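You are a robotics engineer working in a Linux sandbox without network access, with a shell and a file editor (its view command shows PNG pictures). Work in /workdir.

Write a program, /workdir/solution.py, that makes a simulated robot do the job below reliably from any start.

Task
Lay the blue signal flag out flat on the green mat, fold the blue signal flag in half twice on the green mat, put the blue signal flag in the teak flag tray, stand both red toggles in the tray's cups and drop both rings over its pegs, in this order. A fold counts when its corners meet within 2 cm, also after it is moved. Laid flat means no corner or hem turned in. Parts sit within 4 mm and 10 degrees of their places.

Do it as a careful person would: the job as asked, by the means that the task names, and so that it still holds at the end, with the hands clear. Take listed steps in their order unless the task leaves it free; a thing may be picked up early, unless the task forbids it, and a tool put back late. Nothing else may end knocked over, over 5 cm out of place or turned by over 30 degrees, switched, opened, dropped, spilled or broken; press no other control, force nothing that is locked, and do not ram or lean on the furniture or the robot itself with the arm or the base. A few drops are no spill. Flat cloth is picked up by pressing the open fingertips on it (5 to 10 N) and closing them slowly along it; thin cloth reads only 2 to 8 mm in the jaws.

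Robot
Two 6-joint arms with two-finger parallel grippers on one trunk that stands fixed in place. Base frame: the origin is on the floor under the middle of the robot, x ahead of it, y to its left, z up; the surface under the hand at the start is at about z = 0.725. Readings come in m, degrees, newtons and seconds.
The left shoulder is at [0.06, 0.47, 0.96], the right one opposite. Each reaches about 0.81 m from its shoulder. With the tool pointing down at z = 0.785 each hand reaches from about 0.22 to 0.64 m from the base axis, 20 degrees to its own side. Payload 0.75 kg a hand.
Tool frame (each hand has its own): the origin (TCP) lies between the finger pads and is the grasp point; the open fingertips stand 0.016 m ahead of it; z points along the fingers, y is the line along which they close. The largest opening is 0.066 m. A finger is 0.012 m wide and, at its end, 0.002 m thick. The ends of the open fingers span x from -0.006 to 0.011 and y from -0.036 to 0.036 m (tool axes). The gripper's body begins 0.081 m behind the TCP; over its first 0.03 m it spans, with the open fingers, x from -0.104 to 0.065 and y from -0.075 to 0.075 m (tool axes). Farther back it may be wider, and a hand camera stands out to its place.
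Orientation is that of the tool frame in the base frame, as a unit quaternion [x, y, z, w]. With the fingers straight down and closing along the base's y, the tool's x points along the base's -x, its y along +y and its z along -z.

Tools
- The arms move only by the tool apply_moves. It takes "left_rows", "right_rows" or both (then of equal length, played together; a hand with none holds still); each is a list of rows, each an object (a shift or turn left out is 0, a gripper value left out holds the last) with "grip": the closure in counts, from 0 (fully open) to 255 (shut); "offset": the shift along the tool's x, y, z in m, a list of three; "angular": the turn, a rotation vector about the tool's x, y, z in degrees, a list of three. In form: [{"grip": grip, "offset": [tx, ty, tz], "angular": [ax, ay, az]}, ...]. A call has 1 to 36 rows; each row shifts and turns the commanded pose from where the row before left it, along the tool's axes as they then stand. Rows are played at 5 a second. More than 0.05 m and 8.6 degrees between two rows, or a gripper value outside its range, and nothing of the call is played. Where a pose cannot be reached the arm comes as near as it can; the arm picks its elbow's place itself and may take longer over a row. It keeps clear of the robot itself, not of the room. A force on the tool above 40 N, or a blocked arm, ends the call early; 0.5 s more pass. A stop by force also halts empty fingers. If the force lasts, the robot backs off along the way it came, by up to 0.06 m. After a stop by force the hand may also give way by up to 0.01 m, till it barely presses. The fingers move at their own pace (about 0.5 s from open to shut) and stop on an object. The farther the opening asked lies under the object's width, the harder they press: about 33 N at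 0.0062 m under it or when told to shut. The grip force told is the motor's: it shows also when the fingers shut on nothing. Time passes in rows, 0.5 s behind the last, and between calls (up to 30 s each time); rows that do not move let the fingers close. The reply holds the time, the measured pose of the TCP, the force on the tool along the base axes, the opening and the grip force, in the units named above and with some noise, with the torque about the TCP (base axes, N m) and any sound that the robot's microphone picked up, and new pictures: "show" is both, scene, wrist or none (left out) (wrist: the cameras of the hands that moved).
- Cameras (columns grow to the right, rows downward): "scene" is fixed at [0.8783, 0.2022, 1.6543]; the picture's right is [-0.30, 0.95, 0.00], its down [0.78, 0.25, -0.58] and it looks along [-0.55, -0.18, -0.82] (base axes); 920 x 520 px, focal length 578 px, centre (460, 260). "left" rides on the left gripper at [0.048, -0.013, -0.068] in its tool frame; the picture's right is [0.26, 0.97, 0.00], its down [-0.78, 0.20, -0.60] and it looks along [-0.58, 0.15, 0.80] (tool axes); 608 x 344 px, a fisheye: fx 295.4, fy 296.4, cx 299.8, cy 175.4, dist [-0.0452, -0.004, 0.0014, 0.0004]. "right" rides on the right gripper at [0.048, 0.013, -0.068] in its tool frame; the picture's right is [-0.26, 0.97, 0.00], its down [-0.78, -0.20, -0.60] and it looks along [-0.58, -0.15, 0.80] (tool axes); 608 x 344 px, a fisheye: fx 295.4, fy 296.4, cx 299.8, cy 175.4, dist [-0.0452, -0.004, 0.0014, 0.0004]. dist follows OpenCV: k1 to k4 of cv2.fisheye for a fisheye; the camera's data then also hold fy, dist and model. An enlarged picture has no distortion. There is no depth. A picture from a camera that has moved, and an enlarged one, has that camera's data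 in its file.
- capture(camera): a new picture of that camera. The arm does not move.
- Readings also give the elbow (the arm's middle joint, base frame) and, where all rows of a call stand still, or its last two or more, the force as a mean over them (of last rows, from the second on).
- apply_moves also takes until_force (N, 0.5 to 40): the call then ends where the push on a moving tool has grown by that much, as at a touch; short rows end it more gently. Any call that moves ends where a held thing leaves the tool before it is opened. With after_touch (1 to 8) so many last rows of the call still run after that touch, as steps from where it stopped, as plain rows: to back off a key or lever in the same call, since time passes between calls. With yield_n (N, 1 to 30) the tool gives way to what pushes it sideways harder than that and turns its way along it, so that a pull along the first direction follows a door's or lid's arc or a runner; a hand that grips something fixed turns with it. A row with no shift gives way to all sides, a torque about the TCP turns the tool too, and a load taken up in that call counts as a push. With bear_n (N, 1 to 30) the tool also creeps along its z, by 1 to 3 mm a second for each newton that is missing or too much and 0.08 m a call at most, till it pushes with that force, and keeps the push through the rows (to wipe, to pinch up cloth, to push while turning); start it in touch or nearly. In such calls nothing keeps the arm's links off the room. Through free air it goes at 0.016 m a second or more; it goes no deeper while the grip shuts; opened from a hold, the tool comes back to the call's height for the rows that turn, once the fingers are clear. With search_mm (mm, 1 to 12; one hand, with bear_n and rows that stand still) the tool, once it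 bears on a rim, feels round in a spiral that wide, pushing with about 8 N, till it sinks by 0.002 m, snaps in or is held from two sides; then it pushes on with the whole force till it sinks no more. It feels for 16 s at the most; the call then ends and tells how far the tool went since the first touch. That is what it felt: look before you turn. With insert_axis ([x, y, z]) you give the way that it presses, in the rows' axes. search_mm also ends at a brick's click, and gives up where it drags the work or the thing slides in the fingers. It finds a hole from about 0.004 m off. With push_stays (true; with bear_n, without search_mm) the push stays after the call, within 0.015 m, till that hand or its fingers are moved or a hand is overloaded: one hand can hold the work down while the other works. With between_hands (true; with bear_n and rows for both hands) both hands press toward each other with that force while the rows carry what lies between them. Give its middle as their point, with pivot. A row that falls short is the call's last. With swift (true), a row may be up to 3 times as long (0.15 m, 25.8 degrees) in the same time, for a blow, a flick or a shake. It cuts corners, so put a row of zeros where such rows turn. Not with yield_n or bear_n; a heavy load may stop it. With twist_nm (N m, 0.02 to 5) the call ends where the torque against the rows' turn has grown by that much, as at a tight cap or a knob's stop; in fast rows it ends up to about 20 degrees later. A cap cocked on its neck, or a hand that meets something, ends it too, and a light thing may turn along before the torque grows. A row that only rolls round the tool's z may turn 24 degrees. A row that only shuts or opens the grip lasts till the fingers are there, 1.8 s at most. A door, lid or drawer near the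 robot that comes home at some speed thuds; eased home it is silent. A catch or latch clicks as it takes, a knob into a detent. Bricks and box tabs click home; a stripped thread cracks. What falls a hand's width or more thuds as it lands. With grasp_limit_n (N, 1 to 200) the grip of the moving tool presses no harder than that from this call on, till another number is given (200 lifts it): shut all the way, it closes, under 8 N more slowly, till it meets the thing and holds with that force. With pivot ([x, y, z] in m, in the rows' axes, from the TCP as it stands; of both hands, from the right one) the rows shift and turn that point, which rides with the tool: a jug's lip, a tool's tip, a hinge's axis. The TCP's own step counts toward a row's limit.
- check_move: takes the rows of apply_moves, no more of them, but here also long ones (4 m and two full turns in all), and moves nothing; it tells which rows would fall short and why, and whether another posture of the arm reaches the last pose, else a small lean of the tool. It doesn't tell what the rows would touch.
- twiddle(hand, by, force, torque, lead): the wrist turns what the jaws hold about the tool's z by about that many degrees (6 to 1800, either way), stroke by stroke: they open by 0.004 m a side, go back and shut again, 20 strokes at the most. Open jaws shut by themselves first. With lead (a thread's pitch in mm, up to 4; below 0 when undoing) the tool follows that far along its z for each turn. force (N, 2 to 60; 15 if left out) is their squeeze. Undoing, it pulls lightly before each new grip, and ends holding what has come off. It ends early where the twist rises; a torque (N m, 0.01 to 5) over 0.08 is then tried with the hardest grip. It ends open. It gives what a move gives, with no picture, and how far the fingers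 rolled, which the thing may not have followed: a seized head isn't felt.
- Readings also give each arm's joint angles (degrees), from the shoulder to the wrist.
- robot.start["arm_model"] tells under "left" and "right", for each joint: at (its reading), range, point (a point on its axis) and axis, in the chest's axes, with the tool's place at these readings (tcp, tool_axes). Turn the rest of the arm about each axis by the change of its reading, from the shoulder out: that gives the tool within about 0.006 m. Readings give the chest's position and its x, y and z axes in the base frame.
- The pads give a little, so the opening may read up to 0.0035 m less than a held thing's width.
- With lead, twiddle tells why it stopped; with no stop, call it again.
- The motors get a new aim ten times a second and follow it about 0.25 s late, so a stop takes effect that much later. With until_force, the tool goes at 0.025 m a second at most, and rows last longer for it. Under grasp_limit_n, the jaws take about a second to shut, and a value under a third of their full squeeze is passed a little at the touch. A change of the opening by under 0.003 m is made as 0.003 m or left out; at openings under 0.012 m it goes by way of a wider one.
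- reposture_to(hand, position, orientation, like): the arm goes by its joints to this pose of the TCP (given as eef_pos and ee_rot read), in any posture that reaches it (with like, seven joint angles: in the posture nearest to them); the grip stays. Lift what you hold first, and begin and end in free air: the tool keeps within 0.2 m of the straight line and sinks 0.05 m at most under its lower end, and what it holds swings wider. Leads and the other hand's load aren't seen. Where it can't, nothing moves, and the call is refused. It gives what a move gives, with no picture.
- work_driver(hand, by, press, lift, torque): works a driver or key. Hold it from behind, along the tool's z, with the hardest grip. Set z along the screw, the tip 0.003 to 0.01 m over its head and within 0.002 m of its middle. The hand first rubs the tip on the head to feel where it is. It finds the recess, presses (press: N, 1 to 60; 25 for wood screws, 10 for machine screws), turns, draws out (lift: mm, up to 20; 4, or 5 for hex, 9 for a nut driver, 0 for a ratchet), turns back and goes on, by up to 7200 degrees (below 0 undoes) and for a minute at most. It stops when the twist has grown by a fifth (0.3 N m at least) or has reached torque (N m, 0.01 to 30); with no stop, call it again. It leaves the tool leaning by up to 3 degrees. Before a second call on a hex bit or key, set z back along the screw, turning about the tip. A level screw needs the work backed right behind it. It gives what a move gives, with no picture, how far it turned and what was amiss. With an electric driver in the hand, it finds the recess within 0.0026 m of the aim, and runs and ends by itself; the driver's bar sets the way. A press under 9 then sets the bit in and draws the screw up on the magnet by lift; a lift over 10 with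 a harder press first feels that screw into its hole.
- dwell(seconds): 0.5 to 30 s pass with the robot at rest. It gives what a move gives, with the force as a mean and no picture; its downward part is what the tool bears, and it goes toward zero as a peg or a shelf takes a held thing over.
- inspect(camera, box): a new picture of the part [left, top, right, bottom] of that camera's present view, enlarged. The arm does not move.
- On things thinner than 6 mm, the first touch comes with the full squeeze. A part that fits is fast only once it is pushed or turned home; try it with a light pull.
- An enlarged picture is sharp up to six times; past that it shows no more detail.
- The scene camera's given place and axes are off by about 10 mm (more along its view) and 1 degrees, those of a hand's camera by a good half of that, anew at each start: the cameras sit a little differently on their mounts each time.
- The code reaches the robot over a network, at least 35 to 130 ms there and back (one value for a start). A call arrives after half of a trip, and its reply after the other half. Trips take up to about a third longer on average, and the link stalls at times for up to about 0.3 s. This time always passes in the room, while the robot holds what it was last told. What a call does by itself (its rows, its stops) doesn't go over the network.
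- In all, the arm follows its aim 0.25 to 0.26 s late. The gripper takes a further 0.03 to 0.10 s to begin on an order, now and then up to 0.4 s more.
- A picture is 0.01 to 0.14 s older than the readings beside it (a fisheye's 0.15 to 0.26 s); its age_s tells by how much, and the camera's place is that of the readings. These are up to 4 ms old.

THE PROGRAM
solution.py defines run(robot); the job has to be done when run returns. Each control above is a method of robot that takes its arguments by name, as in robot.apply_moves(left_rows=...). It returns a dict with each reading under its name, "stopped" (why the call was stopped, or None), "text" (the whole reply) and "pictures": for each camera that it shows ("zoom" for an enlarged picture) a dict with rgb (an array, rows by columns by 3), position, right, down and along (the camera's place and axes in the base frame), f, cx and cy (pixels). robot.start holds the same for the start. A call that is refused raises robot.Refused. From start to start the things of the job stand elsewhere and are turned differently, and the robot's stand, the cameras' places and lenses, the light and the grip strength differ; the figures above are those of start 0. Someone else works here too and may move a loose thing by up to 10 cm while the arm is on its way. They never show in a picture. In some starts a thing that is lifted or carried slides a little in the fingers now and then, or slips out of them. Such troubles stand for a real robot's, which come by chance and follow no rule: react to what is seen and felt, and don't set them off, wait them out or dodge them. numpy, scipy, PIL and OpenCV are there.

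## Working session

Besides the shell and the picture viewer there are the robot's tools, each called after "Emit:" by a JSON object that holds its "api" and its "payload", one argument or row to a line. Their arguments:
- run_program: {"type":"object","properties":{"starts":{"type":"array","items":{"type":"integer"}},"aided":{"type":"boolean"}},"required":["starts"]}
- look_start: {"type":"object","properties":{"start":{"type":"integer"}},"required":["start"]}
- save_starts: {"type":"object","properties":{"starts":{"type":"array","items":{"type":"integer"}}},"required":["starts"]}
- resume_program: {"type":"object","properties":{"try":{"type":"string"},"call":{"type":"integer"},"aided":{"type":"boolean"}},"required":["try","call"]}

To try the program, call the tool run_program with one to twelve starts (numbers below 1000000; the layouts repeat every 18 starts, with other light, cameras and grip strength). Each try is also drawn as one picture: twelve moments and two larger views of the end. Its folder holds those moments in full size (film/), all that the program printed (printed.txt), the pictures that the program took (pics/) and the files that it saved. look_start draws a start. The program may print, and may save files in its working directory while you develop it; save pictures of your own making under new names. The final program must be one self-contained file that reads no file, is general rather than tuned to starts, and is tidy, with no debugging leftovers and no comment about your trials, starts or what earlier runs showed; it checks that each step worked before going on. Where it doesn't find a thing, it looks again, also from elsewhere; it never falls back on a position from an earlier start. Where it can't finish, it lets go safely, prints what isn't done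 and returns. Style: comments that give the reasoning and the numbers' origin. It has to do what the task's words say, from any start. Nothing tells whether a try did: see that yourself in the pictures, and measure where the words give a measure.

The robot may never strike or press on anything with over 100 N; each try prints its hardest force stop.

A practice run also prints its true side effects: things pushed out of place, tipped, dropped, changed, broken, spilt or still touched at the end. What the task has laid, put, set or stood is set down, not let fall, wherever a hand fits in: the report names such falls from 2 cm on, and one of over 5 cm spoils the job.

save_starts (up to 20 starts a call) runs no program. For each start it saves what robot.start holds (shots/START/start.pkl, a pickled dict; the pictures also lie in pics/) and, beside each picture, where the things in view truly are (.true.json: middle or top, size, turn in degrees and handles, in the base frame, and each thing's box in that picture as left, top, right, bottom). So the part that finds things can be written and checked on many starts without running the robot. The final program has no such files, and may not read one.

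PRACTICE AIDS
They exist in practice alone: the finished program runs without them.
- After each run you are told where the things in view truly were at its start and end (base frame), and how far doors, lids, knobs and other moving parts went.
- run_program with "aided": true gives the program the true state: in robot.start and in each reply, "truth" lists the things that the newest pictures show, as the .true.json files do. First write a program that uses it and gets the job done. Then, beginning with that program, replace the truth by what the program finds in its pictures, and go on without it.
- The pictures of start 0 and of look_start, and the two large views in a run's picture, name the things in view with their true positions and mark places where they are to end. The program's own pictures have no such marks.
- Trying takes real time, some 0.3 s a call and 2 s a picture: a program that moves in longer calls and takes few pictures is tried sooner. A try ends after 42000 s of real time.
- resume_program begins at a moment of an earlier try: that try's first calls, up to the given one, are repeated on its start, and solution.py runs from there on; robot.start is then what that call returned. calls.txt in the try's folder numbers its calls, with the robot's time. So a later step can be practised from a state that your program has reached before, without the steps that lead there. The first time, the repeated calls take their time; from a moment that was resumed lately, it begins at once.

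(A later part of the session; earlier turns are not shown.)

```bash
cd /workdir && cat /tmp/a.py; echo ------; cat /tmp/g.py; echo -----; cat /tmp/b.py; python3 /tmp/b.py 054; grep -v stroke runs/054_start245/log.txt | cut -c1-200 | sed -n '14,60p'
```

```text
import glob,re,sys,collections,numpy as np
R=collections.defaultdict(list)
for d in sorted(glob.glob(f'runs/{sys.argv[1]}_start*')):
    for l in open(d+'/log.txt'):
        m=re.match(r'P (\S+) +t\d+ L short/in/z \[(.*?)\] \[(.*?)\] R \[(.*?)\] \[(.*?)\] at \[(.*?)\] \[(.*?)\]',l)
        if m: R[m[1]].append((d[-3:],*[eval(x) for x in m.groups()[1:]]))
for k,v in R.items():
    if k=='spread': continue
    print(k,len(v))
    print('  L',' '.join(f"{x[0]}:{x[1][0]},{x[1][1]}{'^' if x[2][0]>5 else ''}" for x in v))
    print('  R',' '.join(f"{x[3][0]},{x[3][1]}" for x in v),' x',int(np.median([x[5][0] for x in v])),int(np.median([x[6][0] for x in v])))
------
import glob,re,sys
for run in sys.argv[1:]:
  for d in sorted(glob.glob(f'runs/{run}_start*')):
    try: L=open(d+'/log.txt').read().split('\n')
    except: continue
    g1=g2=p=None; seen=False
    for l in L:
        if l.startswith('Q pinched'): seen=True; p=l
        if l.startswith('   grip'):
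            if seen: g2=l.strip()
            else: g1=l.strip()
        if l.startswith('Q FOLD2'):
            print(d[5:], 'MAX',l.split()[4].rjust(4), '|',g1,'|',g2,'|', p and ' '.join(p.split()[-4:])); seen=False
-----
import re,glob,sys,json
import numpy as np
for run in sys.argv[1:]:
  for d in sorted(glob.glob(f'runs/{run}_start*')):
    L=open(d+'/log.txt').read().split('\n')
    i=[k for k,l in enumerate(L) if l.startswith('P FOLD1')]
    if not i: continue
    L=L[:i[0]+1]
    last=lambda p:[l for l in L if l.startswith(p)][-1]
    num=lambda s:[float(x) for x in re.findall(r'-?\d+\.?\d*',s)]
    try:
        print(d[5:],'outer',last('   V outer')[11:].replace(', ',','),'exact',last('   V exact')[11:].replace(', ',','),last('   short')[9:].replace(', ',','),'|',re.sub(r' w\S+','',last('PINCH')[6:]).replace(', ',','),'|',re.findall(r'\[(-?\d+), (-?\d+)\]',last('P FOLD1'))[0:3:2])
    except Exception as e: print(d,e)
054_start235 outer [-1,-1] [-1,1] [1,2] [5,-1] exact [-1,-2] [0,1] [2,0] [-1,5] [1,6,0,17] [6,10] True | l d [126,119] r d [128,117] | [('-1', '6'), ('-3', '3')]
054_start236 outer [-1,-1] [-1,1] [4,1] [5,2] exact [1,0] [1,0] [3,2] [-3,6] [9,12,-1,6] [11,2] True | l d [124,124] r d [126,115] | [('-4', '7'), ('-3', '0')]
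054_start237 outer [0,-1] [-1,2] [2,3] [7,-1] exact [-1,-1] [1,1] [4,0] [1,6] [0,7,0,17] [7,9] True | l d [124,118] r d [127,112] | [('3', '4'), ('-6', '2')]
054_start239 outer [1,1] [-4,3] [-1,2] [7,-1] exact [1,1] [-2,1] [0,-1] [0,5] [3,15,1,11] [14,3] True | l d [128,116] r d [126,117] | [('2', '7'), ('2', '3')]
054_start241 outer [2,1] [-5,3] [0,-2] [9,-2] exact [2,1] [-3,2] [-1,-1] [2,3] [0,18,-3,5] [17,0] True | l d [129,117] r d [122,118] | [('-3', '5'), ('-2', '1')]
054_start243 outer [0,-1] [-2,2] [2,1] [7,-1] exact [1,-1] [0,1] [1,0] [-3,5] [1,15,-1,10] [14,3] True | l d [128,117] r d [125,113] | [('-2', '1'), ('-2', '1')]
054_start244 outer [0,0] [-4,3] [-1,1] [9,-1] exact [0,-1] [-3,3] [0,-1] [1,5] [-1,12,0,18] [12,10] True | l d [130,116] r d [123,116] | [('4', '4'), ('-3', '3')]
054_start245 outer [0,1] [-5,3] [-3,0] [6,-2] exact [0,0] [-3,2] [-1,-2] [15,3] [5,10,3,24] [10,17] True | l d [133,111] r d [125,123] | [('20', '-1'), ('4', '5')]
054_start246 outer [-2,-1] [-2,2] [2,3] [5,0] exact [-3,-3] [0,1] [3,0] [18,6] [3,12,0,21] [12,12] True | l d [131,105] r d [129,114] | [('29', '-4'), ('-2', '9')]
054_start248 outer [-3,-1] [0,0] [2,3] [3,0] exact [-1,-2] [2,0] [3,1] [-3,5] [1,10,1,6] [11,1] True | l d [125,120] r d [126,113] | [('5', '3'), ('-4', '6')]
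054_start251 outer [1,1] [-6,5] [-2,1] [8,-2] exact [1,1] [-3,3] [0,-1] [0,4] [-1,14,-1,16] [13,9] True | l d [129,117] r d [122,120] | [('5', '3'), ('-5', '2')]
   short [5, 10, 3, 24] [10, 17] True
S flat=True t32 C [[279,219,0],[283,-151,16],[580,-152,0],[574,204,12]] d03 296 d12 297 MAX 478 open 0.98 top 0.747 
   aim l[1.4 0.5 0.8] r[ 1.2 -0.6  1.2]
PINCH l w1.9 d [133, 111] r w2.2 d [125, 123]
   grip l w1.9 20.0 r w1.9 20.0
P FOLD1   t60 L short/in/z [20, -1] [3, 13] R [4, 5] [0, 1] at [462, 210] [444, -167] 0.45 0.739
   aim2 l [-0.4  0.9 -0.8] 0.3 vs truth y 5 yaw -0.9
Q pinched t78 MAX 305 H 305 at [466,14] [[23,146,3],[-9,-152,0],[-13,-148,1],[1,154,13]] top 0.757 w1.9 w65.9 
   grip l w1.9 33.0
Q again   t92 MAX 208 H 207 at [481,8] [[20,92,4],[-9,-100,0],[-12,-98,1],[-1,106,15]] top 0.767 w1.9 w65.9 
   grip l w2.2 20.3
Q FOLD2   t101 MAX 51 H 51 at [462,40] [[20,-23,6],[-11,18,8],[-10,13,1],[0,-8,14]] top 0.753 w25.2 w65.9 
   folded size [150, 168, 0]
   tips [[-11, 15], [17, -22]] spread 46 way 29 near off [-19, -25] true [[20, -23], [-11, 18], [-10, 13], [0, -8]]
   squeeze 59 out 29 yaw -135 lean 36
   UNREACHED left 9 [441, 24, 739] [  37.   70.   36.   36.   80. -106.]
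   UNREACHED left 31 [447, 27, 730] [  37.   70.   34.   36.   81. -106.]
   aim l[13.8 22.6  2.7]
Q down    t118 MAX 51 H 51 at [462,40] [[20,-23,6],[-11,18,8],[-10,13,1],[0,-8,14]] top 0.753 w59.6 w65.9 
   UNREACHED left 42 [468, 53, 728] [  33.   70.   32.   35.   84. -109.]
   UNREACHED left 43 [475, 57, 740] [  33.   70.   29.   35.   86. -108.]
   UNREACHED left 38 [482, 61, 765] [  32.   70.   26.   35.   90. -106.]
Q SQ      t128 MAX 51 H 51 at [462,40] [[20,-23,6],[-11,18,8],[-10,13,1],[0,-8,14]] top 0.753 w12.6 w65.9 
   tips [[-10, 15], [17, -23]] spread 46 way 28 near off [19, 8] true [[20, -23], [-11, 18], [-10, 13], [0, -8]]
   squeeze 52 out 28 yaw -145 lean 36
   UNREACHED left 156 [439, 21, 770] [ 38.  70.   2.  38. 114. -93.]
   UNREACHED left 24 [439, 21, 750] [  38.   70.   31.   34.   89. -111.]
   UNREACHED left 189 [446, 25, 739] [ 37.  70.   2.  38. 116. -92.]
   UNREACHED left 196 [452, 28, 730] [ 37.  70.   2.  38. 115. -94.]
   aim l[ 11.6  21.9 109.2]
Q down    t148 MAX 51 H 51 at [462,40] [[20,-23,6],[-11,18,8],[-10,13,1],[0,-8,14]] top 0.753 w52.2 w65.9 
   UNREACHED left 84 [469, 53, 834] [  34.   70.    2.   35.  110. -102.]
   UNREACHED left 30 [476, 57, 880] [  33.   63.   19.   33.  106. -106.]
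   UNREACHED left 32 [482, 60, 883] [  33.   63.   19.   33.  107. -106.]
   UNREACHED left 5 [474, 95, 930] [  32.   61.   16.   28.  112. -104.]
Q SQ      t158 MAX 51 H 51 at [462,40] [[20,-23,6],[-11,18,8],[-10,13,1],[0,-8,14]] top 0.753 w12.2 w65.9 
TROUBLE a place is out of reach
```

```bash
cd /workdir && ls runs/054_start245 | head -40; sed -n 40,75p runs/054_start245/calls.txt | cut -c1-260; for d in runs/054_start*; do echo $d; grep -E '^(P FOLD1|   aim2|Q pinched|Q again|Q FOLD2|GATHER)' $d/log.txt | cut -c1-150; done
```

```text
calls.txt
film
film.png
log.txt
pics
printed.txt
s01_trayr.jpg
s02_trayr.jpg
s03_sidesl.jpg
s04_sidesr.jpg
s05_sidesl.jpg
s06_sidesr.jpg
s07_layersl.jpg
s08_layersr.jpg
s09_bundler.jpg
s10_tipsl.jpg
s11_tipsl.jpg
s12_tipsl.jpg
s13_tipsl.jpg
solution.py
views.pkl
40 52.5 s apply_moves
41 58.9 s apply_moves
42 60.0 s apply_moves
43 62.0 s apply_moves
44 66.0 s apply_moves
45 66.8 s apply_moves
46 67.5 s apply_moves
47 68.3 s apply_moves
48 69.3 s apply_moves
49 70.5 s apply_moves
50 71.3 s apply_moves
51 72.4 s apply_moves
52 74.1 s apply_moves
53 75.6 s apply_moves
54 76.6 s apply_moves
55 77.8 s apply_moves
56 78.8 s apply_moves
57 79.7 s apply_moves
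58 81.1 s apply_moves
59 82.1 s apply_moves
60 83.3 s apply_moves
61 84.5 s apply_moves
62 85.2 s apply_moves
63 87.2 s apply_moves
64 88.6 s apply_moves
65 90.0 s apply_moves
66 91.4 s apply_moves
67 92.5 s apply_moves
68 93.8 s apply_moves
69 96.6 s apply_moves
70 98.0 s apply_moves
71 99.4 s apply_moves
72 100.8 s apply_moves
73 103.8 s apply_moves
74 108.4 s apply_moves
75 108.5 s inspect
runs/054_start235
GATHER [0.065]
P FOLD1   t58 L short/in/z [-1, 6] [3, 11] R [-3, 3] [0, 0] at [451, 156] [443, -223] 0.44 0.743
   aim2 r [0.3 1.6 0.6] -0.0 vs truth y 2 yaw 1.1
Q pinched t76 MAX 318 H 318 at [449,-36] [[2,160,3],[-3,-158,0],[0,-156,0],[0,156,11]] top 0.756 w66.0 w2.7 
Q again   t100 MAX 260 H 260 at [460,-22] [[-13,128,3],[11,-130,0],[19,-122,0],[-16,124,11]] top 0.753 w66.0 w2.5 
Q FOLD2   t108 MAX 37 H 37 at [480,-22] [[-2,12,4],[-9,1,1],[14,-22,2],[-4,8,12]] top 0.764 w66.0 w25.0 
runs/054_start236
GATHER [0.065]
P FOLD1   t86 L short/in/z [-4, 7] [4, 11] R [-3, 0] [0, 1] at [451, 214] [446, -164] 0.47 0.742
   aim2 l [ 1.7 -0.5  1.5] 0.3 vs truth y 2 yaw 0.9
Q pinched t107 MAX 299 H 299 at [451,23] [[-2,151,4],[-1,-148,0],[4,-148,1],[0,145,14]] top 0.769 w2.1 w65.9 
Q again   t124 MAX 231 H 231 at [455,27] [[-3,117,4],[-3,-114,0],[9,-110,0],[-2,107,12]] top 0.776 w2.5 w65.9 
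Q FOLD2   t132 MAX 22 H 22 at [433,54] [[9,1,3],[-13,2,2],[1,-6,0],[4,2,13]] top 0.767 w25.0 w65.9 
runs/054_start237
GATHER [0.044]
P FOLD1   t57 L short/in/z [3, 4] [3, 11] R [-6, 2] [0, 0] at [449, 158] [443, -219] 0.48 0.742
   aim2 r [-0.9 -0.5  1.2] -0.3 vs truth y 3 yaw 0.9
Q pinched t74 MAX 321 H 321 at [451,-33] [[7,162,3],[-7,-159,0],[-1,-158,0],[3,156,13]] top 0.757 w66.1 w2.0 
Q again   t88 MAX 243 H 243 at [459,-38] [[5,123,2],[-6,-120,0],[0,-120,0],[0,117,11]] top 0.766 w66.1 w2.5 
Q FOLD2   t96 MAX 21 H 21 at [436,-41] [[7,-3,5],[-10,8,7],[1,2,2],[2,-9,12]] top 0.762 w66.1 w24.9 
runs/054_start239
GATHER [0.044]
P FOLD1   t65 L short/in/z [2, 7] [3, 16] R [2, 3] [0, 1] at [451, 154] [444, -224] 0.45 0.742
   aim2 r [ 1.2  0.7 -0.1] -0.1 vs truth y 3 yaw 0.0
Q pinched t85 MAX 313 H 313 at [464,-32] [[-6,158,3],[8,-155,0],[6,-154,1],[-8,151,15]] top 0.751 w65.6 w1.6 
Q again   t102 MAX 256 H 256 at [461,-41] [[-8,130,2],[10,-124,0],[8,-125,2],[-11,119,17]] top 0.761 w65.6 w2.2 
Q FOLD2   t111 MAX 22 H 18 at [442,-22] [[-5,3,9],[4,3,9],[10,-3,1],[-8,-3,14]] top 0.761 w65.6 w25.0 
runs/054_start241
GATHER [0.065]
P FOLD1   t64 L short/in/z [-3, 5] [3, 14] R [-2, 1] [0, 0] at [449, 213] [442, -166] 0.46 0.746
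   aim2 l [ 1.4 -1.6  0.4] 0.0 vs truth y 1 yaw -0.1
Q pinched t84 MAX 306 H 306 at [455,31] [[-8,154,2],[4,-152,0],[9,-149,0],[-5,148,15]] top 0.76 w3.2 w66.0 
Q again   t100 MAX 225 H 225 at [462,26] [[-5,114,12],[-2,-111,0],[9,-100,0],[-1,98,20]] top 0.767 w2.8 w66.0 
Q FOLD2   t113 MAX 25 H 24 at [433,66] [[2,7,9],[-11,4,6],[8,-11,1],[2,-2,16]] top 0.763 w25.0 w66.0 
runs/054_start243
GATHER [0.065]
P FOLD1   t58 L short/in/z [-2, 1] [3, 10] R [-2, 1] [0, 0] at [448, 217] [442, -161] 0.46 0.741
   aim2 l [-1.6 -2.6  1.3] -0.5 vs truth y 1 yaw -0.2
   aim2 l [2.3 0.4 1.1] 0.3 vs truth y 2 yaw 0.5
Q pinched t88 MAX 306 H 306 at [452,24] [[9,152,3],[-10,-152,0],[-7,-150,0],[8,150,10]] top 0.747 w2.6 w65.9 
Q again   t104 MAX 239 H 239 at [456,27] [[9,118,3],[-8,-120,0],[-5,-116,0],[5,117,12]] top 0.761 w2.6 w65.9 
Q FOLD2   t112 MAX 31 H 31 at [456,50] [[10,-5,4],[-14,15,6],[1,-3,1],[4,-8,11]] top 0.757 w25.0 w65.9 
runs/054_start244
GATHER [0.044]
P FOLD1   t60 L short/in/z [4, 4] [3, 12] R [-3, 3] [0, 1] at [454, 154] [447, -225] 0.48 0.743
   aim2 r [0.8 0.6 0.3] -0.3 vs truth y 3 yaw -0.3
Q pinched t78 MAX 316 H 316 at [462,-33] [[-4,157,3],[4,-159,0],[13,-151,0],[-11,152,15]] top 0.755 w65.5 w1.8 
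Q again   t94 MAX 247 H 247 at [463,-42] [[-3,123,4],[4,-124,0],[10,-118,0],[-12,119,17]] top 0.762 w65.5 w2.5 
Q FOLD2   t102 MAX 35 H 32 at [460,-45] [[-6,3,7],[-1,9,8],[17,-13,1],[-12,1,14]] top 0.762 w65.5 w25.0 
runs/054_start245
GATHER [0.044]
P FOLD1   t60 L short/in/z [20, -1] [3, 13] R [4, 5] [0, 1] at [462, 210] [444, -167] 0.45 0.739
   aim2 l [-0.4  0.9 -0.8] 0.3 vs truth y 5 yaw -0.9
Q pinched t78 MAX 305 H 305 at [466,14] [[23,146,3],[-9,-152,0],[-13,-148,1],[1,154,13]] top 0.757 w1.9 w65.9 
Q again   t92 MAX 208 H 207 at [481,8] [[20,92,4],[-9,-100,0],[-12,-98,1],[-1,106,15]] top 0.767 w1.9 w65.9 
Q FOLD2   t101 MAX 51 H 51 at [462,40] [[20,-23,6],[-11,18,8],[-10,13,1],[0,-8,14]] top 0.753 w25.2 w65.9 
runs/054_start246
GATHER [0.065]
P FOLD1   t60 L short/in/z [29, -4] [6, 12] R [-2, 9] [0, 0] at [467, 260] [444, -117] 0.49 0.744
   aim2 l [ 1.  -1.4 -0.2] -0.2 vs truth y 4 yaw -2.0
Q pinched t78 MAX 306 H 305 at [458,71] [[29,143,7],[-15,-151,0],[-14,-145,0],[0,154,14]] top 0.757 w3.4 w66.0 
Q again   t92 MAX 202 H 202 at [469,74] [[24,97,6],[-7,-99,0],[-9,-99,1],[-6,102,9]] top 0.766 w2.1 w66.0 
Q FOLD2   t100 MAX 33 H 32 at [443,42] [[21,-6,5],[-8,5,2],[-3,-3,0],[-9,4,11]] top 0.769 w25.0 w66.0 
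runs/054_start248
GATHER [0.065]
P FOLD1   t58 L short/in/z [5, 3] [3, 11] R [-4, 6] [0, 0] at [450, 123] [443, -255] 0.46 0.742
   aim2 r [4.1 1.  1.4] -0.3 vs truth y -1 yaw 0.3
Q pinched t76 MAX 316 H 316 at [448,-63] [[1,157,3],[0,-158,0],[4,-154,0],[-6,154,12]] top 0.758 w65.9 w3.7 
Q again   t93 MAX 227 H 226 at [458,-77] [[5,113,12],[-5,-113,0],[2,-109,0],[-2,108,18]] top 0.761 w65.9 w2.5 
Q FOLD2   t106 MAX 27 H 25 at [487,-38] [[0,-6,7],[-4,15,11],[14,-3,2],[-10,-6,14]] top 0.764 w65.9 w25.3 
runs/054_start249
GATHER [0.044]
runs/054_start251
GATHER [0.044]
P FOLD1   t60 L short/in/z [5, 3] [2, 11] R [-5, 2] [0, 0] at [453, 153] [447, -225] 0.46 0.744
   aim2 r [1.1 1.3 1.2] 0.2 vs truth y 0 yaw 0.1
Q pinched t77 MAX 321 H 321 at [456,-35] [[2,160,2],[-5,-161,0],[5,-154,0],[-4,156,11]] top 0.756 w66.1 w1.7 
Q again   t92 MAX 254 H 254 at [455,-59] [[9,127,7],[-8,-126,0],[-2,-125,0],[2,123,14]] top 0.766 w66.1 w2.6 
Q FOLD2   t100 MAX 64 H 63 at [434,-47] [[13,-4,7],[-11,36,7],[-7,-27,0],[4,-6,13]] top 0.759 w66.1 w25.2 
```

```bash
cd /workdir && ls runs/054_start245/pics runs/054_start235/pics | head -80; cat src/30_calib.py | sed -n 1,198p
```

```text
runs/054_start235/pics:
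000_left.json
000_left.png
000_right.json
000_right.png
000_scene.json
000_scene.png
002_scene.json
002_scene.png
003_scene.json
003_scene.png
004_right.json
004_right.png
011_scene.json
011_scene.png
012_right.json
012_right.png
014_scene.json
014_scene.png
015_left.json
015_left.png
015_right.json
015_right.png
030_left.json
030_left.png
030_right.json
030_right.png
053_left.json
053_left.png
053_right.json
053_right.png
090_left.json
090_left.png
090_right.json
090_right.png
091_left.json
091_left.png
091_right.json
091_right.png
093_zoom.json
093_zoom.png
110_left.json
110_left.png
110_right.json
110_right.png
111_zoom.json
111_zoom.png
126_left.json
126_left.png
126_right.json
126_right.png
127_zoom.json
127_zoom.png
142_left.json
142_left.png
142_right.json
142_right.png
143_zoom.json
143_zoom.png
144_scene.json
144_scene.png
145_right.json
145_right.png
146_left.json
146_left.png
146_right.json
146_right.png
160_scene.json
160_scene.png
161_right.json
161_right.png
162_left.json
162_left.png
162_right.json
162_right.png
163_left.json
163_left.png
163_right.json
163_right.png
164_zoom.json
# ---------------------------------------------------------------- calibration on the mat

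# The corner of each open fingertip that is nearest to the hand camera, in tool axes.
TIP_CORNERS = np.array([[0.0085, -0.0334, TIP], [0.0085, 0.0334, TIP]])


class Mat:
    """The mat's rectangle: middle x, y and turn. Its axes are ahead and to the left."""

    def __init__(self, x, y, yaw):
        self.place = np.array([x, y, yaw], float)

    @property
    def pose(self):
        return frame(turn(UP * self.place[2]), at(self.place, TABLE))

    @property
    def corners(self):
        signs = np.array([[-1, -1], [1, -1], [1, 1], [-1, 1]])
        return apply(self.pose, np.c_[signs * MAT / 2, np.zeros(4)])

    def covers(self, points, margin=0.0):
        return np.all(np.abs(apply(inverse(self.pose), points)[..., :2]) < MAT / 2 - margin, axis=-1)


def find_mat(view):
    """The mat as the smallest rectangle round its green, or None."""
    plan = Plan(view, (0.5, 0.0), np.array([0.35, 0.6]), TABLE, 0.003)
    rgb = smooth(plan.rgb)
    parts = blobs(closed(opened(is_green(rgb), 1) | is_blue(rgb), 3))
    if not parts:
        return None
    green = plan.points[parts[0] & is_green(rgb)][:, :2].astype(np.float32)
    if len(green) < 1000:
        return None
    middle, size, angle = cv2.minAreaRect(green)
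    if np.abs(np.sort(size) - MAT).max() > 0.06:
        return None
    return Mat(*middle, np.radians(wrapped(angle + (90 if size[0] > size[1] else 0), 180)))


class MatEdges:
    """The points of one picture where green borders on the grey table."""

    def __init__(self, view):
        self.view = view
        rgb = smooth(view.rgb)
        p, n = edges(rgb[..., 0] + rgb[..., 2], 5)
        inside, outside = sample(rgb, p - 3.5 * n) + 1, sample(rgb, p + 3.5 * n) + 1
        # The table is 1.44 times as bright as the mat in green, and a further 1.23 and
        # 1.19 times in red and blue, whatever the camera's colour cast.
        gain = outside / inside
        gain[:, ::2] /= gain[:, 1:2]
        keep = np.all(np.abs(gain - [1.24, 1.46, 1.19]) < [0.11, 0.22, 0.08], axis=1)
        self.p, self.n, self.table = p[keep][::3], n[keep][::3], outside[keep][::3]
        self.rays = view.own_rays(self.p)
        self.side = np.full(len(self.p), -1)

    def angles(self, corners):
        """The angle by which each point's ray misses each side of the mat."""
        a = apply(inverse(self.view.pose), corners)
        return self.rays @ unit(np.cross(a, np.roll(a, -1, 0))).T

    def match(self, corners, tolerance):
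        """Give each point the side of the mat that it runs along, if it is near enough."""
        here, out, along = (self.view.on_level(self.p + d, TABLE)
                            for d in (0, self.n, self.n[:, ::-1] * [-1, 1]))
        sides = np.roll(corners, -1, 0) - corners
        reach = (here @ sides.T - np.sum(corners * sides, 1)) / np.sum(sides ** 2, 1)
        fits = ((np.abs(unit(along - here) @ unit(sides).T) > 0.93) & (np.abs(reach - 0.5) < 0.6)
                & ((out - here) @ np.cross(sides, UP).T > 0))
        miss = np.where(fits, np.abs(self.angles(corners)), np.inf)
        self.side = np.where(miss.min(1, initial=np.inf) < tolerance, miss.argmin(1), -1)

    def misses(self, corners):
        used = self.side >= 0
        return self.angles(corners)[used, self.side[used]] * 300       # in pixels of a hand camera


def fit_line(points):
    """A line through 2-D points as (normal, offset)."""
    middle = points.mean(0)
    normal = np.linalg.svd(points - middle, full_matrices=False)[2][1]
    return normal, normal @ middle


def find_fingertips(views):
    """Pixels of the two fingertip corners, or None.

    Over pictures from several poses only the fingers stay black throughout.
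    """
    value = smooth(np.max([v.rgb for v in views], axis=0).max(2), 0.8)
    dark, light = np.percentile(value, 15), np.percentile(value[:100, 200:400], 10)
    black = value < (dark + light) / 2
    rim, normal = edges(value, 8)
    rim = rim[sample(value, rim - 3 * normal) < (dark + light) / 2]
    tips = []
    # The fingers reach in from both sides; their corners are the extremes up and inward.
    for inward, columns in ((1, slice(120, 300)), (-1, slice(300, 490))):
        window = np.zeros_like(black)
        window[:, columns] = opened(black, 1)[:, columns]
        fingers = blobs(window, 2000)
        if not fingers:
            return None
        p = np.argwhere(fingers[0])[:, ::-1]
        way = unit([0.6 * inward, -1])
        corner = p[np.argmax(p @ way)]
        off = rim - corner
        near = np.abs(np.linalg.norm(off, axis=1) - 9) < 5
        flank = off @ [way[1], -way[0]] > 0
        if min(np.sum(near & flank), np.sum(near & ~flank)) < 5:
            return None
        normals, offsets = zip(fit_line(rim[near & flank]), fit_line(rim[near & ~flank]))
        tips.append(np.linalg.solve(normals, offsets))
    return np.array(tips)


def adjust(rig, mat, seen, fingertips):
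    """Fit the mat's place, the joint offsets and the camera mounts to all that was seen."""
    # Each unknown with how far it is expected to be off (m and radians); the
    # figures for joints and mounts follow the robot's data sheet.
    hand_mount = [0.012] * 3 + [0.006] * 3
    unknowns = [(mat, "place", [1.0] * 3), (rig.scene, "mount", [0.02] * 3 + [0.012] * 3)]
    for arm in rig.arms:
        unknowns += [(arm, "offsets", [0.015] * 3 + [0.04] * 3), (arm, "mount", hand_mount)]
    spread = np.concatenate([s for _, _, s in unknowns])
    guess = np.r_[mat.place, np.zeros(len(spread) - 3)]

    def misses(x):
        rest = x * spread + guess
        for owner, name, s in unknowns:
            setattr(owner, name, rest[:len(s)])
            rest = rest[len(s):]
        corners, out = mat.corners, [x]
        for e in seen:
            e.view.place()
            # Play in the joints moves a whole picture, so its points count as a few only.
            out.append(e.misses(corners) * 0.5)
        for view, tool, pixels in fingertips:
            camera = inverse(tool) @ view.told @ nudge(view.owner.mount)
            ahead = unit(apply(inverse(camera), TIP_CORNERS))
            out.append(np.tile((ahead - view.own_rays(pixels)).ravel() * 300, 4))
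        return np.concatenate(out)

    x = (np.concatenate([getattr(o, n) for o, n, _ in unknowns]) - guess) / spread
    for tolerance in (0.16, 0.06, 0.02, 0.008):
        misses(x)
        for e in seen:
            e.match(mat.corners, tolerance)
        x = least_squares(misses, x, loss="soft_l1", x_scale="jac", max_nfev=12).x
    misses(x)


# Poses from which the left hand looks at the mat (the right one mirrors them):
# x, y from the mat's middle line, z, yaw, lean, roll. They differ in every joint,
# so that each joint's offset shows, and they span the places where the hand works.
CALIBRATION_POSES = [
    (0.32, 0.17, 1.00, -10, -15, 0),
    (0.29, 0.16, 0.85, 20, -5, -15),
    (0.30, 0.20, 0.84, -40, 20, 5),
    (0.42, 0.18, 0.85, -125, 0, 0),
    (0.42, 0.21, 0.96, -95, -10, -10),
    (0.45, 0.36, 0.90, -115, 5, 15),
    (0.30, 0.38, 0.85, -65, 10, -10),
]


def calibrate(rig):
    """Find the mat, and with it the true poses of both hands and of all cameras."""
    scene = View(rig.robot.start["pictures"]["scene"], rig.scene)
    mat = find_mat(scene)
    if mat is None:
        # The hands may hide it.
        retire(rig, rig.arms)
        scene = rig.look(rig.scene)
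        mat = find_mat(scene)
    if mat is None:
        raise Trouble("the mat is not to be found")
    seen, fingertips = [MatEdges(scene)], []
    for x, y, z, yaw, lean, roll in CALIBRATION_POSES:
        # Where the mat lies on the other arm's side, a hand does not follow it all the way.
        poses = {arm: frame(attitude(arm.side * yaw, lean, arm.side * roll),
                            [x, arm.side * (y + max(arm.side * mat.place[1], -0.03)), z]) for arm in rig.arms}
        reply = rig.move(poses, 0.23, rest=2, show="wrist")
        seen += [MatEdges(View(reply["pictures"][arm.name], arm, arm.joints)) for arm in rig.arms]
    for arm in rig.arms:
        views = [e.view for e in seen if e.view.owner is arm]
        pixels = find_fingertips(views)
        if pixels is not None:
            fingertips.append((views[-1], arm.told, pixels))
    adjust(rig, mat, seen, fingertips)
    for camera in [rig.scene] + rig.arms:
        table = np.vstack([e.table[e.side >= 0] for e in seen if e.view.owner is camera])
        dbg('log', 'edge points', camera.name, len(table), 'fingertips', len(fingertips))
        if len(table) < 20:
            raise Trouble(f"the {camera.name} camera does not see the mat's edges")
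        camera.balance = np.median(table[:, 1:2] / table, axis=0)
    return mat
```

```bash
cd /workdir && ls runs | sed 's/_start.*//' | uniq -c | tail -22 | tr '\n' ' '; echo; python3 /tmp/g.py 047 048 049 050 051 052 053 | cut -c1-170
```

```text
     12 035      12 036      12 037      12 038      12 039      12 040       4 041       3 042       4 043      12 044      12 045      12 046      12 047       1 048       1 049       1 050       1 051      12 052      12 053      12 054       1 055       1 056 
047_start235 MAX   25 | grip l w1.5 20.4 r w1.8 19.4 | grip r w2.0 18.7 | top 0.762 w65.8 w2.2
047_start236 MAX   27 | grip l w1.7 20.5 r w1.7 20.3 | grip l w2.1 20.1 | top 0.759 w1.9 w65.9
047_start237 MAX   81 | grip l w1.7 17.7 r w1.7 17.8 | grip r w2.5 17.9 | top 0.762 w66.1 w2.2
047_start239 MAX   20 | grip l w1.6 17.7 r w1.6 18.7 | grip r w2.6 18.5 | top 0.762 w65.9 w2.2
047_start241 MAX   33 | grip l w1.6 20.2 r w1.6 20.2 | grip l w2.0 19.6 | top 0.758 w1.8 w65.6
047_start243 MAX   27 | grip l w1.6 20.5 r w1.6 20.0 | grip l w1.9 20.3 | top 0.759 w2.2 w65.9
047_start244 MAX  152 | grip l w1.5 20.1 r w1.8 20.2 | grip r w2.0 20.2 | top 0.758 w66.0 w2.5
047_start245 MAX  132 | grip l w1.9 19.9 r w1.9 19.9 | grip l w1.9 19.6 | top 0.762 w2.2 w65.9
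047_start246 MAX   44 | grip l w1.8 20.4 r w1.8 20.5 | grip l w2.1 20.2 | top 0.753 w1.8 w66.0
047_start248 MAX   27 | grip l w1.6 19.9 r w1.6 20.3 | grip r w1.8 19.5 | top 0.768 w65.8 w1.9
047_start249 MAX   27 | grip l w1.6 26.6 r w1.6 25.6 | grip r w2.1 26.2 | top 0.756 w65.8 w2.6
047_start251 MAX   22 | grip l w1.7 17.2 r w1.7 16.8 | grip r w2.0 17.3 | top 0.761 w66.1 w2.3
052_start235 MAX  151 | grip l w1.8 19.9 r w1.8 20.6 | grip r w1.8 19.9 | top 0.765 w65.8 w2.0
052_start236 MAX   42 | grip l w1.5 20.1 r w1.7 20.1 | grip l w2.1 20.2 | top 0.77 w2.3 w65.9
052_start237 MAX  138 | grip l w1.7 17.5 r w1.7 17.6 | grip r w1.7 17.5 | top 0.765 w66.1 w2.5
052_start239 MAX   28 | grip l w1.6 18.5 r w1.6 18.0 | grip r w2.2 18.2 | top 0.759 w65.9 w3.2
052_start241 MAX   28 | grip l w1.6 20.4 r w1.6 20.6 | grip l w2.4 21.3 | top 0.759 w3.2 w66.0
052_start243 MAX  143 | grip l w1.6 20.3 r w1.6 19.5 | grip l w1.9 20.0 | top 0.762 w3.2 w65.9
052_start244 MAX   20 | grip l w1.8 20.5 r w1.8 20.1 | grip r w2.2 20.2 | top 0.756 w66.0 w2.5
052_start245 MAX   36 | grip l w1.5 20.4 r w1.9 19.4 | grip l w2.2 20.6 | top 0.749 w2.6 w65.9
052_start246 MAX   25 | grip l w1.8 20.6 r w1.8 20.3 | grip l w2.1 20.1 | top 0.76 w1.8 w65.8
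052_start248 MAX   37 | grip l w1.6 19.5 r w1.6 20.1 | grip r w1.8 20.3 | top 0.763 w65.9 w2.1
052_start249 MAX   44 | grip l w1.6 25.9 r w1.6 25.7 | grip r w2.1 26.1 | top 0.754 w65.8 w3.6
052_start251 MAX   36 | grip l w1.7 17.0 r w1.7 16.8 | grip r w2.6 17.2 | top 0.755 w66.1 w3.2
```

```bash
cd /workdir && for d in runs/054_start* runs/047_start*; do echo $d; grep -E '^(Q FOLD2|Q SQ|Q STOWED|Q END|   squeeze)' $d/log.txt | cut -c1-112 | sed 's/ top.*//'; done
```

```text
runs/054_start235
Q FOLD2   t108 MAX 37 H 37 at [480,-22] [[-2,12,4],[-9,1,1],[14,-22,2],[-4,8,12]]
   squeeze 49 out 30 yaw 35 lean 12
Q SQ      t127 MAX 16 H 12 at [500,-17] [[3,2,11],[-8,-1,0],[3,-6,1],[1,5,7]]
   squeeze 26 out 36 yaw 5 lean 20
Q SQ      t142 MAX 15 H 15 at [508,-11] [[5,4,2],[-8,-3,1],[3,-8,1],[-1,6,5]]
   squeeze 26 out 34 yaw 9 lean 22
Q SQ      t159 MAX 15 H 14 at [519,-3] [[6,-2,6],[-8,-2,0],[3,-2,1],[0,5,2]]
Q STOWED  t192 MAX 16 H 16 at [561,-419] [[6,2,11],[-8,-3,6],[5,-7,7],[-2,7,10]]
runs/054_start236
Q FOLD2   t132 MAX 22 H 22 at [433,54] [[9,1,3],[-13,2,2],[1,-6,0],[4,2,13]]
Q STOWED  t172 MAX 26 H 26 at [543,-410] [[11,-5,7],[-13,6,7],[-1,-3,6],[4,2,18]]
runs/054_start237
Q FOLD2   t96 MAX 21 H 21 at [436,-41] [[7,-3,5],[-10,8,7],[1,2,2],[2,-9,12]]
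   squeeze 35 out 37 yaw 65 lean 10
Q SQ      t114 MAX 10 H 10 at [440,-32] [[3,-2,3],[-3,4,2],[-2,2,0],[1,-5,3]]
   squeeze 26 out 26 yaw 13 lean 10
Q SQ      t158 MAX 7 H 7 at [496,-430] [[2,-1,14],[-2,2,11],[0,2,10],[1,-4,10]]
Q STOWED  t160 MAX 7 H 7 at [496,-430] [[2,-1,14],[-2,2,11],[0,2,10],[1,-4,10]]
runs/054_start239
Q FOLD2   t111 MAX 22 H 18 at [442,-22] [[-5,3,9],[4,3,9],[10,-3,1],[-8,-3,14]]
   squeeze 26 out 35 yaw 58 lean 10
Q SQ      t128 MAX 11 H 8 at [452,-12] [[-3,1,6],[3,2,5],[4,-2,1],[-4,-1,9]]
Q STOWED  t160 MAX 14 H 11 at [480,-398] [[-3,1,17],[3,1,15],[6,-1,9],[-5,-2,18]]
runs/054_start241
Q FOLD2   t113 MAX 25 H 24 at [433,66] [[2,7,9],[-11,4,6],[8,-11,1],[2,-2,16]]
   squeeze 30 out 34 yaw -134 lean 10
Q SQ      t135 MAX 13 H 13 at [443,86] [[4,6,0],[-5,-3,0],[3,-7,1],[-1,3,4]]
   squeeze 26 out 60 yaw 19 lean 10
Q SQ      t184 MAX 14 H 13 at [513,-316] [[6,3,9],[-3,-7,7],[0,3,7],[-2,0,6]]
Q STOWED  t186 MAX 14 H 13 at [513,-316] [[6,3,9],[-3,-7,7],[0,3,7],[-2,0,6]]
runs/054_start243
Q FOLD2   t112 MAX 31 H 31 at [456,50] [[10,-5,4],[-14,15,6],[1,-3,1],[4,-8,11]]
   squeeze 46 out 35 yaw -120 lean 10
Q SQ      t134 MAX 17 H 16 at [463,75] [[3,0,4],[-6,7,7],[3,-6,0],[1,-2,4]]
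   squeeze 26 out 35 yaw -150 lean 10
Q SQ      t148 MAX 12 H 12 at [481,88] [[2,-1,2],[-5,7,2],[-1,-4,0],[3,-1,5]]
   squeeze 66 out 44 yaw -125 lean 10
Q SQ      t166 MAX 17 H 16 at [479,129] [[5,-1,2],[-10,3,9],[2,-5,0],[4,2,2]]
   squeeze 55 out 66 yaw -112 lean 10
Q SQ      t183 MAX 28 H 28 at [482,162] [[-1,3,1],[-11,5,3],[13,-9,1],[-1,2,1]]
   squeeze 44 out 99 yaw 83 lean 10
Q SQ      t237 MAX 15 H 14 at [462,-308] [[-2,3,9],[-6,-3,15],[-1,3,6],[8,-3,11]]
   squeeze 34 out 94 yaw 81 lean 10
Q SQ      t254 MAX 12 H 11 at [464,-296] [[-1,2,7],[0,-3,13],[-5,2,6],[6,-1,9]]
   squeeze 28 out 88 yaw 57 lean 10
Q SQ      t269 MAX 9 H 7 at [463,-283] [[0,2,10],[-3,-2,13],[-2,0,8],[4,-1,8]]
   squeeze 30 out 85 yaw 54 lean 10
Q SQ      t286 MAX 12 H 9 at [456,-267] [[2,2,11],[-4,-1,14],[-4,1,9],[6,-2,16]]
runs/054_start244
Q FOLD2   t102 MAX 35 H 32 at [460,-45] [[-6,3,7],[-1,9,8],[17,-13,1],[-12,1,14]]
   squeeze 39 out 28 yaw 46 lean 10
Q SQ      t123 MAX 16 H 15 at [474,-40] [[-1,-1,6],[2,4,7],[6,-4,2],[-8,1,7]]
Q STOWED  t156 MAX 19 H 17 at [490,-405] [[1,-1,15],[1,3,15],[7,-1,8],[-10,0,17]]
runs/054_start245
Q FOLD2   t101 MAX 51 H 51 at [462,40] [[20,-23,6],[-11,18,8],[-10,13,1],[0,-8,14]]
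   squeeze 59 out 29 yaw -135 lean 36
Q SQ      t128 MAX 51 H 51 at [462,40] [[20,-23,6],[-11,18,8],[-10,13,1],[0,-8,14]]
   squeeze 52 out 28 yaw -145 lean 36
Q SQ      t158 MAX 51 H 51 at [462,40] [[20,-23,6],[-11,18,8],[-10,13,1],[0,-8,14]]
runs/054_start246
Q FOLD2   t100 MAX 33 H 32 at [443,42] [[21,-6,5],[-8,5,2],[-3,-3,0],[-9,4,11]]
Q STOWED  t139 MAX 35 H 34 at [511,-326] [[20,-10,15],[-9,9,7],[-4,-1,6],[-8,2,16]]
runs/054_start248
Q FOLD2   t106 MAX 27 H 25 at [487,-38] [[0,-6,7],[-4,15,11],[14,-3,2],[-10,-6,14]]
   squeeze 38 out 36 yaw 52 lean 10
Q SQ      t125 MAX 25 H 24 at [493,-31] [[-6,-6,15],[8,8,9],[10,2,0],[-13,-4,8]]
Q STOWED  t157 MAX 29 H 28 at [532,-405] [[-2,-8,22],[4,11,16],[11,6,7],[-13,-8,15]]
runs/054_start249
runs/054_start251
Q FOLD2   t100 MAX 64 H 63 at [434,-47] [[13,-4,7],[-11,36,7],[-7,-27,0],[4,-6,13]]
   squeeze 60 out 33 yaw 40 lean 10
Q SQ      t118 MAX 41 H 39 at [441,-36] [[6,2,5],[5,17,4],[-7,-20,0],[-4,3,34]]
   squeeze 26 out 35 yaw 10 lean 10
Q SQ      t133 MAX 26 H 21 at [450,-26] [[8,1,5],[-3,7,0],[-9,-12,0],[5,4,15]]
   squeeze 41 out 0 yaw 11 lean 10
Q SQ      t183 MAX 39 H 14 at [520,-472] [[5,-3,10],[1,5,9],[3,3,11],[-8,-5,45]]
Q STOWED  t184 MAX 16 H 12 at [522,-472] [[2,-3,9],[-2,6,10],[0,4,11],[-2,-6,21]]
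runs/047_start235
Q FOLD2   t98 MAX 25 H 24 at [500,-30] [[1,1,6],[-11,9,7],[6,-8,1],[2,-2,12]]
   squeeze 38 out 33 yaw 50 lean 12
Q SQ      t118 MAX 17 H 17 at [513,-22] [[4,-2,10],[-2,5,0],[6,-5,3],[-9,2,3]]
   squeeze 26 out 36 yaw 31 lean 16
Q SQ      t132 MAX 13 H 13 at [524,-16] [[1,-1,14],[-1,3,3],[6,-2,2],[-7,0,4]]
   squeeze 26 out 36 yaw 14 lean 22
Q SQ      t149 MAX 16 H 13 at [533,-16] [[-1,0,15],[2,-1,3],[5,3,1],[-7,-1,5]]
Q STOWED  t183 MAX 16 H 15 at [577,-407] [[2,-4,21],[2,-3,9],[6,2,10],[-9,4,12]]
Q END     t476 MAX 16 H 15 at [583,-346] [[2,-4,21],[1,-3,9],[6,2,10],[-9,4,12]]
runs/047_start236
Q FOLD2   t137 MAX 27 H 26 at [440,97] [[2,-4,5],[-9,14,8],[11,-2,1],[-5,-7,12]]
   squeeze 41 out 45 yaw -113 lean 10
Q SQ      t161 MAX 21 H 17 at [445,121] [[0,-4,2],[2,9,9],[4,1,1],[-6,-6,18]]
   squeeze 26 out 32 yaw -15 lean 10
Q SQ      t210 MAX 16 H 15 at [543,-367] [[0,-2,10],[1,7,17],[0,3,8],[0,-8,19]]
Q STOWED  t213 MAX 16 H 15 at [543,-367] [[0,-2,10],[1,7,17],[0,3,8],[0,-8,19]]
runs/047_start237
Q FOLD2   t104 MAX 81 H 80 at [436,-19] [[-13,20,6],[-12,17,3],[33,-46,1],[-10,10,14]]
   squeeze 66 out 40 yaw 39 lean 10
Q SQ      t123 MAX 36 H 34 at [463,-9] [[-3,9,4],[-4,5,2],[12,-22,1],[-5,7,14]]
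   squeeze 42 out 26 yaw 19 lean 12
Q SQ      t140 MAX 47 H 25 at [478,-9] [[-2,5,37],[1,3,4],[12,-9,1],[-11,1,41]]
   squeeze 35 out 23 yaw 20 lean 16
Q SQ      t157 MAX 43 H 21 at [498,-2] [[-3,4,37],[-1,0,2],[11,-7,0],[-7,4,37]]
   squeeze 32 out 22 yaw 20 lean 22
Q SQ      t174 MAX 24 H 23 at [516,14] [[-1,4,0],[-5,-1,5],[9,-12,0],[-3,8,7]]
   squeeze 29 out 18 yaw 20 lean 10
Q SQ      t220 MAX 37 H 14 at [493,-427] [[-1,2,42],[-1,1,6],[8,-4,6],[-5,2,39]]
Q STOWED  t222 MAX 18 H 16 at [495,-422] [[2,6,12],[-4,-2,6],[6,-8,6],[-4,5,15]]
Q END     t485 MAX 21 H 19 at [467,-413] [[1,6,12],[-3,-2,9],[6,-11,6],[-4,6,15]]
runs/047_start239
Q FOLD2   t115 MAX 20 H 16 at [437,-3] [[-3,3,7],[0,3,6],[9,-6,1],[-6,-1,14]]
   squeeze 26 out 39 yaw 57 lean 10
Q SQ      t132 MAX 14 H 13 at [443,5] [[0,3,5],[3,0,3],[4,-4,1],[-8,0,8]]
Q STOWED  t163 MAX 20 H 19 at [478,-374] [[-1,3,18],[5,-3,15],[8,-2,15],[-11,2,21]]
runs/047_start241
Q FOLD2   t111 MAX 33 H 33 at [442,93] [[6,0,4],[-10,13,7],[11,-12,0],[-6,0,15]]
   squeeze 46 out 37 yaw -126 lean 10
Q SQ      t136 MAX 16 H 16 at [453,117] [[5,2,8],[-7,5,3],[3,-7,2],[-2,0,11]]
   squeeze 26 out 48 yaw -113 lean 10
Q SQ      t150 MAX 13 H 13 at [462,135] [[4,4,8],[-5,4,3],[1,-7,2],[1,1,12]]
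Q STOWED  t184 MAX 16 H 15 at [522,-327] [[7,5,15],[-7,0,8],[-1,-5,6],[0,-1,20]]
Q END     t419 MAX 16 H 15 at [506,-156] [[7,6,15],[-7,1,8],[-1,-5,6],[0,-2,20]]
runs/047_start243
Q FOLD2   t108 MAX 27 H 27 at [450,84] [[9,2,4],[-16,10,4],[3,-9,0],[4,-2,11]]
Q STOWED  t147 MAX 30 H 29 at [507,-325] [[10,5,10],[-19,4,9],[2,-3,6],[8,-6,18]]
Q END     t422 MAX 30 H 29 at [500,-231] [[10,5,10],[-19,3,9],[2,-3,6],[8,-5,18]]
runs/047_start244
Q FOLD2   t107 MAX 152 H 152 at [421,-8] [[-44,34,16],[-44,34,16],[73,-63,11],[15,-6,13]]
   squeeze 66 out 46 yaw 49 lean 10
Q SQ      t128 MAX 92 H 90 at [458,7] [[-21,30,17],[-24,29,17],[32,-42,1],[12,-16,3]]
   squeeze 66 out 44 yaw 29 lean 20
Q SQ      t144 MAX 90 H 90 at [471,45] [[-27,24,1],[-31,26,0],[39,-32,1],[18,-18,5]]
   squeeze 66 out 48 yaw 50 lean 26
Q SQ      t162 MAX 37 H 37 at [493,61] [[-7,7,4],[-13,11,1],[19,-8,0],[0,-10,8]]
   squeeze 46 out 54 yaw 62 lean 10
Q SQ      t213 MAX 29 H 29 at [454,-377] [[-6,4,8],[-13,5,6],[15,-1,6],[4,-9,19]]
Q STOWED  t215 MAX 29 H 29 at [454,-377] [[-6,4,8],[-13,5,6],[15,-1,6],[4,-9,19]]
Q END     t476 MAX 35 H 35 at [436,-360] [[-9,6,8],[-16,7,6],[19,-3,6],[6,-9,19]]
runs/047_start245
Q FOLD2   t103 MAX 132 H 132 at [404,110] [[-42,43,8],[-56,8,0],[63,-37,1],[34,-12,13]]
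   squeeze 55 out 52 yaw -116 lean 10
Q SQ      t126 MAX 95 H 95 at [429,136] [[-26,40,9],[-47,7,0],[37,-31,1],[34,-18,15]]
   squeeze 37 out 46 yaw 37 lean 10
Q SQ      t174 MAX 136 H 136 at [454,-293] [[-39,24,18],[-66,9,6],[66,-22,6],[39,-11,20]]
   squeeze 35 out 52 yaw 55 lean 10
Q SQ      t189 MAX 124 H 124 at [463,-280] [[-33,16,23],[-66,9,6],[56,-15,6],[44,-11,17]]
Q STOWED  t190 MAX 124 H 124 at [463,-280] [[-33,16,23],[-66,9,6],[56,-15,6],[44,-11,17]]
Q END     t421 MAX 126 H 126 at [452,-212] [[-34,16,23],[-67,9,6],[57,-14,6],[43,-9,17]]
runs/047_start246
Q FOLD2   t117 MAX 44 H 43 at [436,83] [[13,-8,3],[-20,20,8],[3,-4,1],[3,-8,14]]
   squeeze 59 out 45 yaw -122 lean 10
Q SQ      t140 MAX 23 H 16 at [443,109] [[6,2,2],[-2,8,11],[1,-2,2],[-5,-8,20]]
Q STOWED  t172 MAX 24 H 18 at [481,-300] [[8,0,9],[-4,8,17],[2,2,7],[-6,-10,26]]
runs/047_start248
Q FOLD2   t110 MAX 27 H 24 at [478,0] [[-4,2,6],[-4,6,6],[14,-10,1],[-7,0,14]]
   squeeze 37 out 42 yaw 56 lean 14
Q SQ      t129 MAX 18 H 17 at [493,10] [[-1,-3,14],[-2,6,3],[8,-8,1],[-4,4,7]]
   squeeze 26 out 46 yaw 36 lean 20
Q SQ      t143 MAX 17 H 12 at [506,18] [[1,-5,13],[-3,6,0],[4,-2,6],[-2,2,3]]
   squeeze 29 out 57 yaw 63 lean 10
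Q SQ      t189 MAX 20 H 13 at [539,-382] [[4,-4,21],[-2,2,6],[4,-3,10],[-6,5,6]]
Q STOWED  t191 MAX 20 H 13 at [539,-382] [[4,-4,21],[-2,2,6],[4,-3,10],[-6,5,6]]
Q END     t448 MAX 20 H 17 at [537,-335] [[6,-5,18],[-2,1,6],[5,-3,9],[-8,5,7]]
runs/047_start249
Q FOLD2   t117 MAX 27 H 26 at [440,-8] [[0,5,6],[-9,7,6],[11,-10,1],[-2,-2,12]]
   squeeze 31 out 36 yaw 48 lean 10
Q SQ      t136 MAX 17 H 10 at [445,-5] [[-1,-1,16],[0,2,0],[5,-2,1],[-4,3,14]]
Q STOWED  t169 MAX 20 H 11 at [499,-441] [[-1,-2,26],[2,-2,10],[4,-2,8],[-5,5,24]]
runs/047_start251
Q FOLD2   t107 MAX 22 H 21 at [453,-24] [[9,0,5],[-10,9,5],[1,-9,0],[2,1,13]]
   squeeze 26 out 29 yaw 67 lean 10
Q SQ      t125 MAX 20 H 19 at [463,-22] [[5,1,8],[-3,6,7],[6,-11,1],[-6,3,9]]
Q STOWED  t157 MAX 19 H 16 at [532,-479] [[6,1,15],[-2,6,13],[1,-10,7],[-6,4,17]]
Q END     t391 MAX 18 H 17 at [515,-391] [[6,1,14],[-1,7,12],[0,-11,7],[-6,4,17]]
```

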